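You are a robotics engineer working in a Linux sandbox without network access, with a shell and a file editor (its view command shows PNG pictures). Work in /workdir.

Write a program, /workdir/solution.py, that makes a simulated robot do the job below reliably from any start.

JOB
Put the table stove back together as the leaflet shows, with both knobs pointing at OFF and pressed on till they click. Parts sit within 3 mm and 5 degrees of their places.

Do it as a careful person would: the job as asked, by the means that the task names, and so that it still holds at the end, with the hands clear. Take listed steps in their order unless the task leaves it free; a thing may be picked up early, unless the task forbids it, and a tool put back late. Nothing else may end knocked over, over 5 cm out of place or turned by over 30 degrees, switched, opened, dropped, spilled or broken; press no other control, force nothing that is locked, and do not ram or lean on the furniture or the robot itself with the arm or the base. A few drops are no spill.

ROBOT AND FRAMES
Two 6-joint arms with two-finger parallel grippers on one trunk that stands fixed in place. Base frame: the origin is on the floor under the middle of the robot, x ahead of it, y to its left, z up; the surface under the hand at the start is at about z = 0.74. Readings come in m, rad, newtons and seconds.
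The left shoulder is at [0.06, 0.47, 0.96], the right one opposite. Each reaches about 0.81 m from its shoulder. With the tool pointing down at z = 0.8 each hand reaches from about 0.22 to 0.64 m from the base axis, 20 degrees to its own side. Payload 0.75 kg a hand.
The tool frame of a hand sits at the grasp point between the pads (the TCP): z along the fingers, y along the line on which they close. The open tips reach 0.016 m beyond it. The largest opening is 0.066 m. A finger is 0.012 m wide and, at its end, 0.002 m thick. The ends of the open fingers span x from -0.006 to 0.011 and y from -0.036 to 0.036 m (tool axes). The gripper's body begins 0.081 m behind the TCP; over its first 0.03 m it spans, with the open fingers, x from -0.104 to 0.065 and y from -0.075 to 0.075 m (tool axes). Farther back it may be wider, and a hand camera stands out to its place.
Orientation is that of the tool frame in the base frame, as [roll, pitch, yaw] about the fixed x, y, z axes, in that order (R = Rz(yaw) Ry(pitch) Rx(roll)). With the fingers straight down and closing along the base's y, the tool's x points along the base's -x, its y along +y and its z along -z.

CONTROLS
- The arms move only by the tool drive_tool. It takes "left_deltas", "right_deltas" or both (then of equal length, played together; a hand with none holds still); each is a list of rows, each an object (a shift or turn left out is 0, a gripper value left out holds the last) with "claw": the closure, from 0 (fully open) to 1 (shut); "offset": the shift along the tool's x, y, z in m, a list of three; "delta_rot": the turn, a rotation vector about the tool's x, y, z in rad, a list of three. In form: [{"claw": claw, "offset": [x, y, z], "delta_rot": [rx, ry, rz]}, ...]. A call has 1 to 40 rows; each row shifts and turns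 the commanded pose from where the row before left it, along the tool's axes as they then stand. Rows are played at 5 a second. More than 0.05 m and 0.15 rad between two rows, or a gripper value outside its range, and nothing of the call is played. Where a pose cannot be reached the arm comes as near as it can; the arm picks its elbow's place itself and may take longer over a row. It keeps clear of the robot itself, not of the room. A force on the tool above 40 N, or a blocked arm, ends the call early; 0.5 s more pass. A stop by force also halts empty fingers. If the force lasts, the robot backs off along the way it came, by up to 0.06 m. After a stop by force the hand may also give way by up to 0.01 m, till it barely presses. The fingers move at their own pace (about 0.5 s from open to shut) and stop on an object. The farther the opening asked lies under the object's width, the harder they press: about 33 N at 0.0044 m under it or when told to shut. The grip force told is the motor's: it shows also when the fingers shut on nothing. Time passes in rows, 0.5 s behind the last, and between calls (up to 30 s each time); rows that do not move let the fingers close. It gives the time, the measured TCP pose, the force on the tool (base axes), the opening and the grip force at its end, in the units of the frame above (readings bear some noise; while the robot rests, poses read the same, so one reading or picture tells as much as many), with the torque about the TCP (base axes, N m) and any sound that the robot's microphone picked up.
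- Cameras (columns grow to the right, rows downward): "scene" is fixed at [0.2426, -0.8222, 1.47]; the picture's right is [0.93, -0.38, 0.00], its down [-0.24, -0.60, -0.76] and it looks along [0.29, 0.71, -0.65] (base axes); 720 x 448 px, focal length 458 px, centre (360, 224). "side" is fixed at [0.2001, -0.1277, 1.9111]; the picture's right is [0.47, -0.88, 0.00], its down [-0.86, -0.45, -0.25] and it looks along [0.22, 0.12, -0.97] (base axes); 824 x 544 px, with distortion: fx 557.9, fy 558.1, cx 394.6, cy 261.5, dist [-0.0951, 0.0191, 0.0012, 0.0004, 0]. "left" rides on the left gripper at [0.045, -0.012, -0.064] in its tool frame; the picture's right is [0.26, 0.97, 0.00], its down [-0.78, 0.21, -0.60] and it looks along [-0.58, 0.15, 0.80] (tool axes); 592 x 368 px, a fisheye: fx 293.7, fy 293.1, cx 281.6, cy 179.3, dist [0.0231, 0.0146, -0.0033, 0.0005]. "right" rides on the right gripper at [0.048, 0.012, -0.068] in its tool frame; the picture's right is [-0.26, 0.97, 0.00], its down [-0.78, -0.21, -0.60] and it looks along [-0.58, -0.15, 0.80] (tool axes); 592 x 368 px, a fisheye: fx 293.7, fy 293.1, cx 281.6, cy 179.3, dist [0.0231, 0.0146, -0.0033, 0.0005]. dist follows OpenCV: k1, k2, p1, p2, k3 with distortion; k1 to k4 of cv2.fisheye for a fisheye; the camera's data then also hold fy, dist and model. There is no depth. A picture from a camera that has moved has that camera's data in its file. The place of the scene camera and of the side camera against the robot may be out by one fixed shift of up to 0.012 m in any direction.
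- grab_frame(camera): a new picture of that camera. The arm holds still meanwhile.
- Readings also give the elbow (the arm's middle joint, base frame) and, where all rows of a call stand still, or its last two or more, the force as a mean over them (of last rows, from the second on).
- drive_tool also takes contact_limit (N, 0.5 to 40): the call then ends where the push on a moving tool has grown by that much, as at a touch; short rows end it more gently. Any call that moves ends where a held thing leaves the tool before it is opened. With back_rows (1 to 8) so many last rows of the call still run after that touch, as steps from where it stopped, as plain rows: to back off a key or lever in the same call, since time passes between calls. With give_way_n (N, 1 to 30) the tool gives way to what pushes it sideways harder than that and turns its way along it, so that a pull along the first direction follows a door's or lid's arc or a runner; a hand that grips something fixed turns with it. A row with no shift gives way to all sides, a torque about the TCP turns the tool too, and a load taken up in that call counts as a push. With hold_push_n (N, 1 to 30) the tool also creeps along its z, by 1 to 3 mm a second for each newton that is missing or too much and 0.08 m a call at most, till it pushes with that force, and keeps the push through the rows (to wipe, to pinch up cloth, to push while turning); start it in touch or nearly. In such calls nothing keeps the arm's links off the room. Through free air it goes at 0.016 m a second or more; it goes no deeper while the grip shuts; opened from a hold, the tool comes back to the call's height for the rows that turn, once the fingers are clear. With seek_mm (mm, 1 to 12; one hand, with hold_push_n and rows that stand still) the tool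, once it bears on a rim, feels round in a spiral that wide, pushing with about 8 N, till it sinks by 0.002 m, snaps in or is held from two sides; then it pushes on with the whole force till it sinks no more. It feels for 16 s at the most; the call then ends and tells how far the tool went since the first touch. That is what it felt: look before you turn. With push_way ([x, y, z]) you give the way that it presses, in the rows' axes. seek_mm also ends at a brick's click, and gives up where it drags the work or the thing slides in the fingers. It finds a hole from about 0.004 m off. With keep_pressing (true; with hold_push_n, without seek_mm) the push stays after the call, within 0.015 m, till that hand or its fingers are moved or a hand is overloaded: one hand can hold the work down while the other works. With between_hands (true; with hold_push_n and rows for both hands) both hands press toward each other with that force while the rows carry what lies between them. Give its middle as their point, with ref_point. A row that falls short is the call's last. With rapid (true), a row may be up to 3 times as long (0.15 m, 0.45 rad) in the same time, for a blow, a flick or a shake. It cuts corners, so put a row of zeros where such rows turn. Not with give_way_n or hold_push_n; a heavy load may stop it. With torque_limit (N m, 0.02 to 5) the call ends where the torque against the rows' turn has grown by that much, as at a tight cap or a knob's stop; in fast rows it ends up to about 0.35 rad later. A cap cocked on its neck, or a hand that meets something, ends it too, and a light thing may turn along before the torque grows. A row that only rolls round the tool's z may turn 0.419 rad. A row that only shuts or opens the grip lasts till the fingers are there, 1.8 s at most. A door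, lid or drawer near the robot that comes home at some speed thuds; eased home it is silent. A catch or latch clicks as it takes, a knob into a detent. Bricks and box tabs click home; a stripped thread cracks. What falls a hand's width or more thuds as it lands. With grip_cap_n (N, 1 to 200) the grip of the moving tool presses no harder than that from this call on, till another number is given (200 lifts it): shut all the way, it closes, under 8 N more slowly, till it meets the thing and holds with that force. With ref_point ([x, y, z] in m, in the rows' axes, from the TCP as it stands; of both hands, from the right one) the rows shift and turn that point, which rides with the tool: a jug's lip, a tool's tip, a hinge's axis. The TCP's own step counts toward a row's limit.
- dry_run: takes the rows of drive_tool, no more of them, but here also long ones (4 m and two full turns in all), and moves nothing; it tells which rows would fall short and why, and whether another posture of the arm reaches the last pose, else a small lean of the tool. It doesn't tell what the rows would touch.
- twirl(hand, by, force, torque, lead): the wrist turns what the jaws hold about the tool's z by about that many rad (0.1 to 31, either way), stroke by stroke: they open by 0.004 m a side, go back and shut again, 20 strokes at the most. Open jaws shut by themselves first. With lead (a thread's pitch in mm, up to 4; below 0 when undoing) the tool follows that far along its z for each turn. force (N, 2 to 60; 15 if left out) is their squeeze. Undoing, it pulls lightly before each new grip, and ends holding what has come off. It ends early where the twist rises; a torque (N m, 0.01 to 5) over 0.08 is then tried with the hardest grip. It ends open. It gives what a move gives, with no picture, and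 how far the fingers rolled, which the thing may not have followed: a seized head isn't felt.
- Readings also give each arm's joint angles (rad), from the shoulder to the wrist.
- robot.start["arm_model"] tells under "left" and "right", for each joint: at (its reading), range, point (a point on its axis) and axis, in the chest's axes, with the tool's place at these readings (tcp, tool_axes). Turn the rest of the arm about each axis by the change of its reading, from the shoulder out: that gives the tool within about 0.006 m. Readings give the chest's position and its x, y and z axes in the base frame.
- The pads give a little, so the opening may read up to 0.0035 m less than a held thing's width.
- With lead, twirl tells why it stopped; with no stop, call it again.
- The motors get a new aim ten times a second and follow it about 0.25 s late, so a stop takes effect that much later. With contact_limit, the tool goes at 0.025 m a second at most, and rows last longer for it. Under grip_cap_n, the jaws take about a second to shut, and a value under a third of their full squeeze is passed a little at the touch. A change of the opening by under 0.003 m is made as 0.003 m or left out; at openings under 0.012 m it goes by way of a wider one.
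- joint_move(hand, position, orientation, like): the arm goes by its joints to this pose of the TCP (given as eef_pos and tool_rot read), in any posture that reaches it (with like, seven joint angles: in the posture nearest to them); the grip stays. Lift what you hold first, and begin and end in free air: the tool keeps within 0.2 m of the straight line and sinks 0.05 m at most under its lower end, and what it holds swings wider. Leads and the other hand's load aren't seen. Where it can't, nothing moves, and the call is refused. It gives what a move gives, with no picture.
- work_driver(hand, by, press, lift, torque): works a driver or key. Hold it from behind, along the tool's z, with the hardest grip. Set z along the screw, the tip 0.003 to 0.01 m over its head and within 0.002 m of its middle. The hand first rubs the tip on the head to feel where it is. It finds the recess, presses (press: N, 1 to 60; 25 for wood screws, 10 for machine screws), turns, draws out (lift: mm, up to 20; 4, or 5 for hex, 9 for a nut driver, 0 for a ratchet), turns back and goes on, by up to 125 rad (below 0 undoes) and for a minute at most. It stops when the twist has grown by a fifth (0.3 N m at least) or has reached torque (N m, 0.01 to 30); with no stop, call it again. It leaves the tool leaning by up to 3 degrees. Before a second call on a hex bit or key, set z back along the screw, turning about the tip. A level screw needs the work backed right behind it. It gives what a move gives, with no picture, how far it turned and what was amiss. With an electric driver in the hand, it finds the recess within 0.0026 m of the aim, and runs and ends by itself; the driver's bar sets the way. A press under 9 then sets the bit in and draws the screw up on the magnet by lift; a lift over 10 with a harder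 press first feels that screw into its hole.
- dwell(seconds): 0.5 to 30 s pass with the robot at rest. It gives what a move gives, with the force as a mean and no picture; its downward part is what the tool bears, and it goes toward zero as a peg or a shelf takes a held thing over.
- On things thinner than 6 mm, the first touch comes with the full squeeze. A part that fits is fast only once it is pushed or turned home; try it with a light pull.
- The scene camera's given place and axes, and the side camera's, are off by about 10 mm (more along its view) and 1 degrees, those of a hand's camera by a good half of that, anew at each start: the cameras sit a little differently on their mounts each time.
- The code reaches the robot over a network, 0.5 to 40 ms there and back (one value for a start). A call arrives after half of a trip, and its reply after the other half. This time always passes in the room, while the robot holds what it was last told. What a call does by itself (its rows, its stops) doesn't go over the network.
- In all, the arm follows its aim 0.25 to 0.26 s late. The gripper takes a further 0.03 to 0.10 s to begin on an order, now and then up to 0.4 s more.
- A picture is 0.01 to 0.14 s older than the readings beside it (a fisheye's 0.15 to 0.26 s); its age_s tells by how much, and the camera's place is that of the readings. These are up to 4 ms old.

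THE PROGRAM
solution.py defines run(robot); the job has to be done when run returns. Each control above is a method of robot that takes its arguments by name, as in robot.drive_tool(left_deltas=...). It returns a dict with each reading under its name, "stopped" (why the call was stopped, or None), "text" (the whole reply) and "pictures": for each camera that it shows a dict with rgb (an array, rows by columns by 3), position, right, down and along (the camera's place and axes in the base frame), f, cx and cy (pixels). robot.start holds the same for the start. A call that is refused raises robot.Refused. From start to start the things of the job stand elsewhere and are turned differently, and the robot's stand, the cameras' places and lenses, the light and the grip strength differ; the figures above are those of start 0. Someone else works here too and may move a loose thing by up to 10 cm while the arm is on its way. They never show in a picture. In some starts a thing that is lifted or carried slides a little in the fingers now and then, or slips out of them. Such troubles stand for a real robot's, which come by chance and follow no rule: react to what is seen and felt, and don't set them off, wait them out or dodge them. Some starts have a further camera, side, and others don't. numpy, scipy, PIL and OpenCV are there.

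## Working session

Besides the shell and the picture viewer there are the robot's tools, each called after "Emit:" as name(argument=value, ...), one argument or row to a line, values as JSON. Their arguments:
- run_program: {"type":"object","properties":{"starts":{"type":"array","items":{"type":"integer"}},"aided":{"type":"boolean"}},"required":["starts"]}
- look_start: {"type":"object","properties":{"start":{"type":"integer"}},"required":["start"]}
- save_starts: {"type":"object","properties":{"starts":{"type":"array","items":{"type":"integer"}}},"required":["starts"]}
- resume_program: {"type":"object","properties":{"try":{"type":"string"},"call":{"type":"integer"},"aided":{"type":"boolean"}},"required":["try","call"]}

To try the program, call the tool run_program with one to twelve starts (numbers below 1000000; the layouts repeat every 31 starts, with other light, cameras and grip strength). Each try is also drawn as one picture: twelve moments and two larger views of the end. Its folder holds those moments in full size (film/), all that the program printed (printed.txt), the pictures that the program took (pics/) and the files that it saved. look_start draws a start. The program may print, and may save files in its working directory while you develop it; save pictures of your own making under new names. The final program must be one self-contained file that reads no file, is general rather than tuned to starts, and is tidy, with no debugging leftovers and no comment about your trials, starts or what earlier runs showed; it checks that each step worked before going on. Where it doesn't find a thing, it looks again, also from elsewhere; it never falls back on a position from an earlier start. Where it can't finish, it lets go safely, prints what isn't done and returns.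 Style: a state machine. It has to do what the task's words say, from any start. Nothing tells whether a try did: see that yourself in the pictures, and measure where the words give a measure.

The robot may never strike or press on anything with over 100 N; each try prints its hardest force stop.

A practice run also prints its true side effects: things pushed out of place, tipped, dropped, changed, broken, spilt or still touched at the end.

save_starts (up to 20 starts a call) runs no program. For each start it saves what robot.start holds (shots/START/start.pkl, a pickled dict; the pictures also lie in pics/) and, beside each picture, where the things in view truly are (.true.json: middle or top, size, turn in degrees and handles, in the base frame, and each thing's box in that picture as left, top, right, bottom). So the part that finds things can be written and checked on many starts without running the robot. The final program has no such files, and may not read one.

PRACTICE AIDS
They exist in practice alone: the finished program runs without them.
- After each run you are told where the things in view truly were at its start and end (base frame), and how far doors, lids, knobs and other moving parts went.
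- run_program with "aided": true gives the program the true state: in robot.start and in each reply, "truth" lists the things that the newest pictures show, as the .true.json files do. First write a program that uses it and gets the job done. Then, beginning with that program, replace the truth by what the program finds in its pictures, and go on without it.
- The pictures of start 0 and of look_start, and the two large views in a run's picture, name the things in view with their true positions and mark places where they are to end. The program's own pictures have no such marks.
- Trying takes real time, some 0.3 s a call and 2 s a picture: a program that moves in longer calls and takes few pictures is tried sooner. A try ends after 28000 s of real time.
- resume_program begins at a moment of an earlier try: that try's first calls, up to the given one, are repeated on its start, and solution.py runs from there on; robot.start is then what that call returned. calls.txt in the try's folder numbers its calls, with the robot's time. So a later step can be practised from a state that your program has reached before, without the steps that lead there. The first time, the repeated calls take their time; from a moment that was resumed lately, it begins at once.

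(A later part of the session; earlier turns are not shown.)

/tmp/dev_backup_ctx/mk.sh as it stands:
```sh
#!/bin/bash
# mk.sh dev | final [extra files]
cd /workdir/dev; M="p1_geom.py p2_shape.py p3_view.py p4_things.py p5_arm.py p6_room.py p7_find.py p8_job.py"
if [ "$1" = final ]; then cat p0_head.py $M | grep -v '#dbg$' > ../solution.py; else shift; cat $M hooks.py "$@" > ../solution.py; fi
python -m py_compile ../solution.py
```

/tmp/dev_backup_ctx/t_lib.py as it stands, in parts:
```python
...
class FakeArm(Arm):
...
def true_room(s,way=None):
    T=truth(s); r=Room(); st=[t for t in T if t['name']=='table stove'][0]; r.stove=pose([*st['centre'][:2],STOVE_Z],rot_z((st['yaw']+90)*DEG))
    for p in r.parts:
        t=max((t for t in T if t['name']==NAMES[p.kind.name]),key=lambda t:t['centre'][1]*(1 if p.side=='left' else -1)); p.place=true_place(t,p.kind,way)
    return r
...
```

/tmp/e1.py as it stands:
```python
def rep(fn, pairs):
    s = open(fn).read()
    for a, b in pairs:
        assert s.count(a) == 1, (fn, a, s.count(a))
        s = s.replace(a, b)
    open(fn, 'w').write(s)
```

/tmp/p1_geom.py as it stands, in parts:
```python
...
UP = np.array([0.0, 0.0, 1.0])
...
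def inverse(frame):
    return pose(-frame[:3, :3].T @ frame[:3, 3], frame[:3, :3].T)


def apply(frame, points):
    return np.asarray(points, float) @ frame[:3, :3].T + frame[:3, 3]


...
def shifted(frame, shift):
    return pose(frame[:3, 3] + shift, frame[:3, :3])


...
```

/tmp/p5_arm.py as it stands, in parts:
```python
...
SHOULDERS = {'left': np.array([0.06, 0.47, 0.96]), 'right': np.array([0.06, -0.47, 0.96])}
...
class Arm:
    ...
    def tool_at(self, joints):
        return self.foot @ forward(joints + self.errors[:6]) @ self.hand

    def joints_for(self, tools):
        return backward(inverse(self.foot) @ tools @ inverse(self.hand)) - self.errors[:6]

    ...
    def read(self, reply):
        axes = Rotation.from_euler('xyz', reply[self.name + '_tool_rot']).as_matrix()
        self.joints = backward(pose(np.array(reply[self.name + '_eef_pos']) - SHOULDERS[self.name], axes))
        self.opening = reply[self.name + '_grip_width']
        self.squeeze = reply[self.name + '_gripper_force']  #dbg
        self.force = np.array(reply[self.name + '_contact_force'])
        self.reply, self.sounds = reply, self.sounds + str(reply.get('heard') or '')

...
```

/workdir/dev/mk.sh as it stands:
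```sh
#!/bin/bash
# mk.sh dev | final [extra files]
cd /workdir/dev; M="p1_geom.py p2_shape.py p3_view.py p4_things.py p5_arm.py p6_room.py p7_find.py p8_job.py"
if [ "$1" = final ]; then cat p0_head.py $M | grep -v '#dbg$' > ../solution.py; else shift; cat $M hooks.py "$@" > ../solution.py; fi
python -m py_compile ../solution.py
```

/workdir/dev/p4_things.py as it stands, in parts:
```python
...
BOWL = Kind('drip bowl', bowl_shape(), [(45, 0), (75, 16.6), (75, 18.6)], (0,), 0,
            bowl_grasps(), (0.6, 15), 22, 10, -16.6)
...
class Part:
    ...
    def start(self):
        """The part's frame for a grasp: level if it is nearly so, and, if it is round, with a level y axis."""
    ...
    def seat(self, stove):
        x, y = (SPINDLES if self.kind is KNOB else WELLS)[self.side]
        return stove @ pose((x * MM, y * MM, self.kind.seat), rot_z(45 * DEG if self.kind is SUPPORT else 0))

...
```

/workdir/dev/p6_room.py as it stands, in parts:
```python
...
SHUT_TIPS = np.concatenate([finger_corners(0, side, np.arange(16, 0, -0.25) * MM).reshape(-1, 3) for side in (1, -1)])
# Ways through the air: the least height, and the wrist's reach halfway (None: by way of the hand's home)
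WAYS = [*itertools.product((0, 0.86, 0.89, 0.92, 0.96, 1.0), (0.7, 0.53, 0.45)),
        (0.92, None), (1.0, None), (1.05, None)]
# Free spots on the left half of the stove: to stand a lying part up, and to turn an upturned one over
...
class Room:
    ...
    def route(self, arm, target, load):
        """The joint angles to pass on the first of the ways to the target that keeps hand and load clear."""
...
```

View /tmp/a.png

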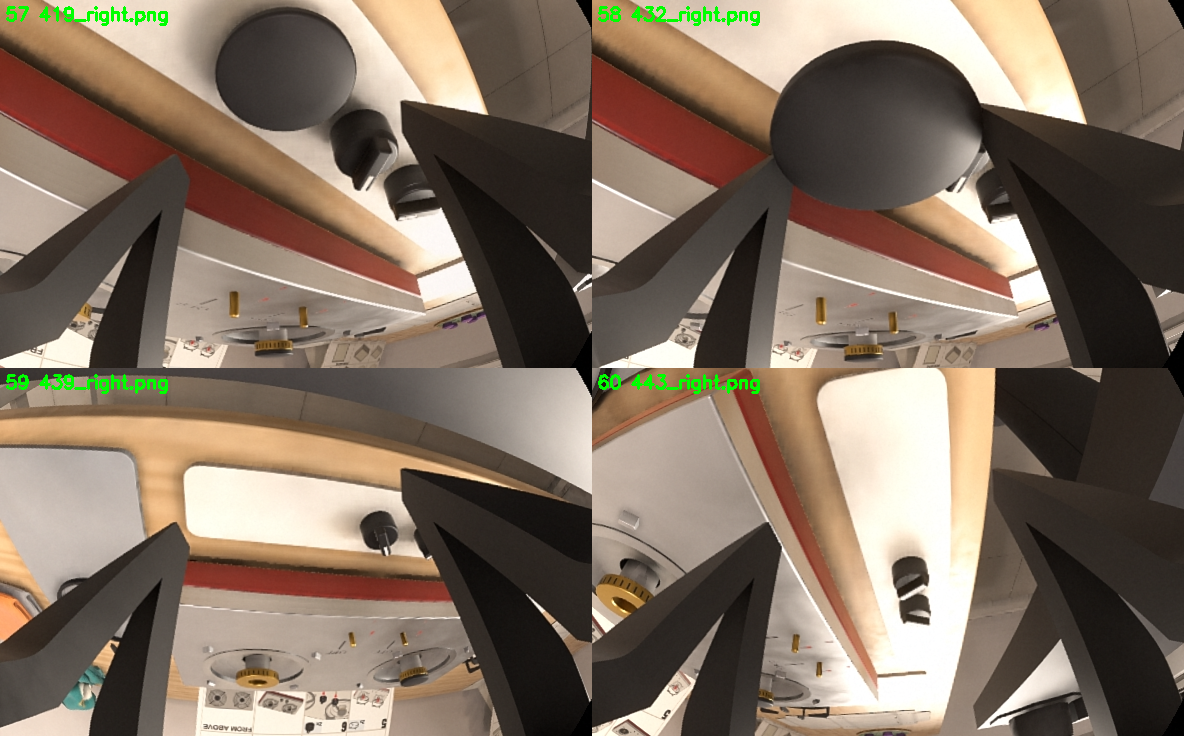

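```bash
cd /workdir; cat > solution.py <<'E'
import cv2, numpy as np
def run(robot):
    s = robot.start
    print(s['time'], s['stopped'], s['right_eef_pos'], s['right_tool_rot'], s['right_grip_width'], s.get('heard'))
    for k in range(6):
        r = robot.grab_frame(camera='scene')
        print(r.get('time'), [(t['centre'], t['tilt']) for t in r.get('truth', []) if t['name'] == 'large burner cap'])
        for _ in range(3): cv2.GaussianBlur(np.zeros((1500, 1500), np.float32), (0, 0), 9)
E
```

```text
(no output)
```

Emit:
resume_program(
  try="045_start140",
  call=390,
  aided=true,
)

```text
start 140: the program ran to its end; ended at 606 s after 6 calls; force stops 0; side effects: stove cap large on the floor; picture: runs/050_start140/film.png
truly, at the start (base frame, m): table stove middle [0.51, 0.06, 0.782], turned -90.0 degrees; drip bowl middle [0.337, 0.441, 0.757], turned 164.0 degrees; pan support middle [0.609, 0.478, 0.766], turned 175.0 degrees; small burner middle [0.313, 0.259, 0.768], turned -153.0 degrees; small burner cap middle [0.293, 0.182, 0.755], turned 28.0 degrees; drip bowl middle [0.343, -0.296, 0.757], turned -91.0 degrees; pan support middle [0.53, -0.283, 0.767], turned -92.0 degrees; large burner middle [0.296, -0.135, 0.768], turned -35.0 degrees; large burner cap middle [0.309, -0.034, 0.755], turned -89.0 degrees; stove knob middle [0.307, 0.087, 0.762], turned -124.0 degrees; stove knob middle [0.308, 0.025, 0.762], turned -54.0 degrees; narrow white board middle [0.307, 0.056, 0.744], turned -89.0 degrees; long white board middle [0.482, 0.426, 0.744], turned -93.0 degrees; long grey board middle [0.443, -0.298, 0.744], turned -91.0 degrees
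truly, at the end (base frame, m): table stove middle [0.51, 0.06, 0.782], turned -90.0 degrees; drip bowl middle [0.535, 0.182, 0.8], turned -95.0 degrees; pan support middle [0.609, 0.478, 0.766], turned 175.0 degrees; small burner middle [0.536, 0.182, 0.805], turned -114.0 degrees; small burner cap middle [0.536, 0.182, 0.826], turned 74.0 degrees; drip bowl middle [0.537, -0.063, 0.8], turned 152.0 degrees; pan support middle [0.53, -0.283, 0.767], turned -92.0 degrees; large burner middle [0.536, -0.062, 0.805], turned 4.0 degrees; large burner cap middle [0.405, 0.044, 0.03], turned -164.0 degrees; stove knob middle [0.307, 0.087, 0.762], turned -124.0 degrees; stove knob middle [0.308, 0.025, 0.762], turned -54.0 degrees; narrow white board middle [0.307, 0.056, 0.744], turned -89.0 degrees; long grey board middle [0.443, -0.298, 0.744], turned -91.0 degrees; long white board middle [0.482, 0.426, 0.744], turned -93.0 degrees; white cake box right front ear middle [0.361, 0.699, 0.741], turned to -0.0 degrees (shut 90.0, open 0.0); white cake box right side middle [0.468, 0.699, 0.741], turned to -0.0 degrees (shut 90.0, open 0.0)
truly, parts that move: white cake box right side turns from 90 (shut) to 0 (open) degrees: -0 at the start, -0 to -0 on the way, -0 at the end; white cake box right back ear turns from 90 (shut) to 0 (open) degrees: 0 at the start, 0 to 0 on the way, 0 at the end; white cake box right front ear turns from 90 (shut) to 0 (open) degrees: -0 at the start, -0 to -0 on the way, -0 at the end; white cake box inner wall turns from 90 (shut) to 0 (open) degrees: -0 at the start, -0 to -0 on the way, -0 at the end
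605.1 stopped in row 5 (right hand): the held thing left the tool; the commanded pose is now the measured one [0.3072, -0.0359, 0.8939] [3.049, 0.277, -2.173] 0.0 thud
None [([0.206, 0.029, 0.077], 105)]
None [([0.275, 0.019, 0.048], 77)]
None [([0.311, 0.02, 0.056], 80)]
None [([0.339, 0.025, 0.044], 85)]
None [([0.372, 0.034, 0.033], 88)]
None [([0.405, 0.044, 0.03], 88)]
```

```bash
cd /workdir/dev; export OMP_NUM_THREADS=1; ./mk.sh final; cat > t_low.py <<'E'
from t_lib import *
import t_lib
def note(*a,**k): pass
t_lib.note=note
def heights(ways):
    t_lib.WAYS=ways; out={}
    for s in range(0,31,2):
        r=true_room(s,0.0); arms=[FakeArm(n) for n in SHOULDERS]
        for p in r.parts:
            plan=r.plan(arms,p)
            if plan is not None and plan.final:
                a=plan.arm; k=p.kind; held=plan.hold; tool=shifted(plan.start@plan.take,(0.012+(0.095 if k is BOWL else 0.035))*UP)
                a.joints=a.joints_for(tool); a.opening=k.widths.mean(); p.place=None
                t=plan.goal@(plan.give if k is BOWL else held); low=apply(t@inverse(held),k.hull)[:,2].min(); t=shifted(t,(plan.mouth+0.018-low)*UP)
                load=apply(inverse(held),k.hull); st=r.route(a,t,load)
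                if st is not None: out.setdefault(k.name,[]).append((round(max(apply(a.tool_at(j),load)[:,2].min() for j in st[:-1])*1000-748),round(t[2,3]*1000)))
            p.place,p.seated=p.seat(r.stove),True
    for k,v in out.items(): print(k,[x for x,_ in v],np.mean([x for x,_ in v]).round(), 'tcp end',v[0][1])
heights(WAYS)
heights([*itertools.product((0, *np.arange(0.85,0.925,0.01), 0.96, 1.0), (0.7, 0.53, 0.45)),(0.92, None), (1.0, None), (1.05, None)])
E
python t_low.py
```

```text
drip bowl [118, 118, 118, 118, 158, 118, 118, 118, 118, 118, 127, 118, 118, 118, 158, 118, 118, 118, 118, 118, 158, 158, 88, 158, 118, 118, 118, 118, 158, 118, 118, 118] 125.0 tcp end 890
small burner [94, 124, 94, 167, 94, 94, 95, 124, 94, 94, 94, 94, 94] 104.0 tcp end 877
large burner [94, 127, 94, 94, 129, 124, 94, 127, 94, 94, 94, 128, 94, 94, 94, 94] 104.0 tcp end 877
small cap [118, 117, 116, 118, 117, 117, 117, 117, 99, 117, 116, 119, 117, 118, 118, 117] 116.0 tcp end 868
large cap [118, 116, 117, 96, 117, 116, 117, 117, 117, 116, 118, 116, 118, 118, 117, 117] 116.0 tcp end 868
pan support [128, 167, 127, 126, 126, 127, 126, 129, 129, 126, 127, 126, 126, 126, 126, 126, 127, 100, 126, 126, 126, 127, 127, 127, 128, 128, 127, 129, 127, 130, 126, 126] 127.0 tcp end 879
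knob [104, 104, 94, 102, 103, 104, 104, 103, 102, 102, 101, 102, 102, 102, 102, 102, 104, 103, 94, 102, 103, 104, 104, 104, 102, 104, 104, 104, 104, 102, 102, 102] 102.0 tcp end 880
drip bowl [98, 108, 108, 108, 158, 108, 118, 118, 98, 108, 107, 108, 108, 98, 158, 108, 118, 108, 118, 98, 158, 158, 88, 158, 108, 108, 108, 108, 158, 98, 98, 108] 116.0 tcp end 890
small burner [84, 104, 83, 167, 84, 94, 80, 114, 84, 81, 84, 80, 84] 94.0 tcp end 877
large burner [81, 107, 80, 80, 109, 104, 84, 107, 84, 94, 81, 108, 80, 81, 81, 84] 90.0 tcp end 877
small cap [98, 107, 106, 98, 99, 117, 100, 97, 99, 107, 106, 99, 97, 98, 98, 97] 101.0 tcp end 868
large cap [98, 106, 97, 96, 97, 106, 97, 97, 100, 106, 98, 99, 98, 98, 97, 97] 99.0 tcp end 868
pan support [108, 167, 127, 106, 116, 107, 106, 108, 108, 106, 107, 106, 116, 106, 116, 106, 107, 100, 106, 106, 116, 107, 107, 106, 108, 108, 107, 109, 107, 107, 106, 106] 110.0 tcp end 879
knob [104, 104, 94, 102, 103, 104, 104, 95, 94, 94, 101, 94, 94, 94, 94, 94, 104, 103, 94, 95, 103, 104, 104, 104, 94, 104, 104, 104, 104, 94, 94, 95] 99.0 tcp end 880
```

```bash
cd /workdir/dev; export OMP_NUM_THREADS=1; python - <<'E'
exec(open('/tmp/e1.py').read())
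rep('p6_room.py',[("""# Ways through the air: the least height, and the wrist's reach halfway (None: by way of the hand's home)
WAYS = [*itertools.product((0, 0.86, 0.89, 0.92, 0.96, 1.0), (0.7, 0.53, 0.45)),
""","""# Ways through the air, low ones first: the least height, and the wrist's reach halfway (None: by the hand's home)
WAYS = [*itertools.product((0, 0.85, 0.86, 0.875, 0.89, 0.905, 0.92, 0.96, 1.0), (0.7, 0.53, 0.45)),
""")])
E
sed -i '$ d' t_low.py; python t_low.py | sed 's/\[.*\]//'; ./mk.sh final; cd ..; grep -n "note(\|keep(\|dbg\|JOB\b" solution.py; awk 'length>120' solution.py; python - <<'E'
s=open('/workdir/solution.py').read(); print('\n\n\n\n' in s, len(s.split('\n')))
E
python -m pyflakes solution.py 2>&1 | head; sed -n 1,30p solution.py
```

```text
drip bowl  116.0 tcp end 890
small burner  95.0 tcp end 877
large burner  92.0 tcp end 877
small cap  103.0 tcp end 868
large cap  104.0 tcp end 868
pan support  114.0 tcp end 879
knob  102.0 tcp end 880
False 1885
python3.13: No module named pyflakes
"""Puts the table stove together: drip bowls, burners, caps, pan supports, and last the knobs, pointing at OFF.

The hands' cameras find everything, by fitting the known outlines of stove and parts to the edges in their
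pictures. The stove also serves to calibrate both arms. Each part is looked at before it is taken, in the
fingers, and in its seat; a step that did not work is done again. The states are the methods of Job:

    calibrate > survey > choose > (find >) approach > take > carry > lay_bowl or set_down (> press)
    > let_go > withdraw (> check_bowl > push_bowl) > choose > ... > inspect > finish

A part that does not go home leads to lift_off, a wedged bowl to slide_bowl, a stove that may have moved to
check_stove, and a hindered move or a lost grip to recover, put_back and let_down. A burner or cap that lies on
its side or upside down is, where need be, first turned upright on a free spot of the stove, by the same states.
"""

import itertools
import math

import cv2
import numpy as np
from scipy.spatial.transform import Rotation

# ---------------------------------------------------------------------------
# Poses: 4 x 4 matrices, lengths in metres, angles in radians
# ---------------------------------------------------------------------------

UP = np.array([0.0, 0.0, 1.0])
DEG = math.pi / 180
MM = 0.001
```

```bash
cd /workdir/dev; mkdir -p good_051; cp p*.py ../solution.py good_051/
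```

```text
(no output)
```

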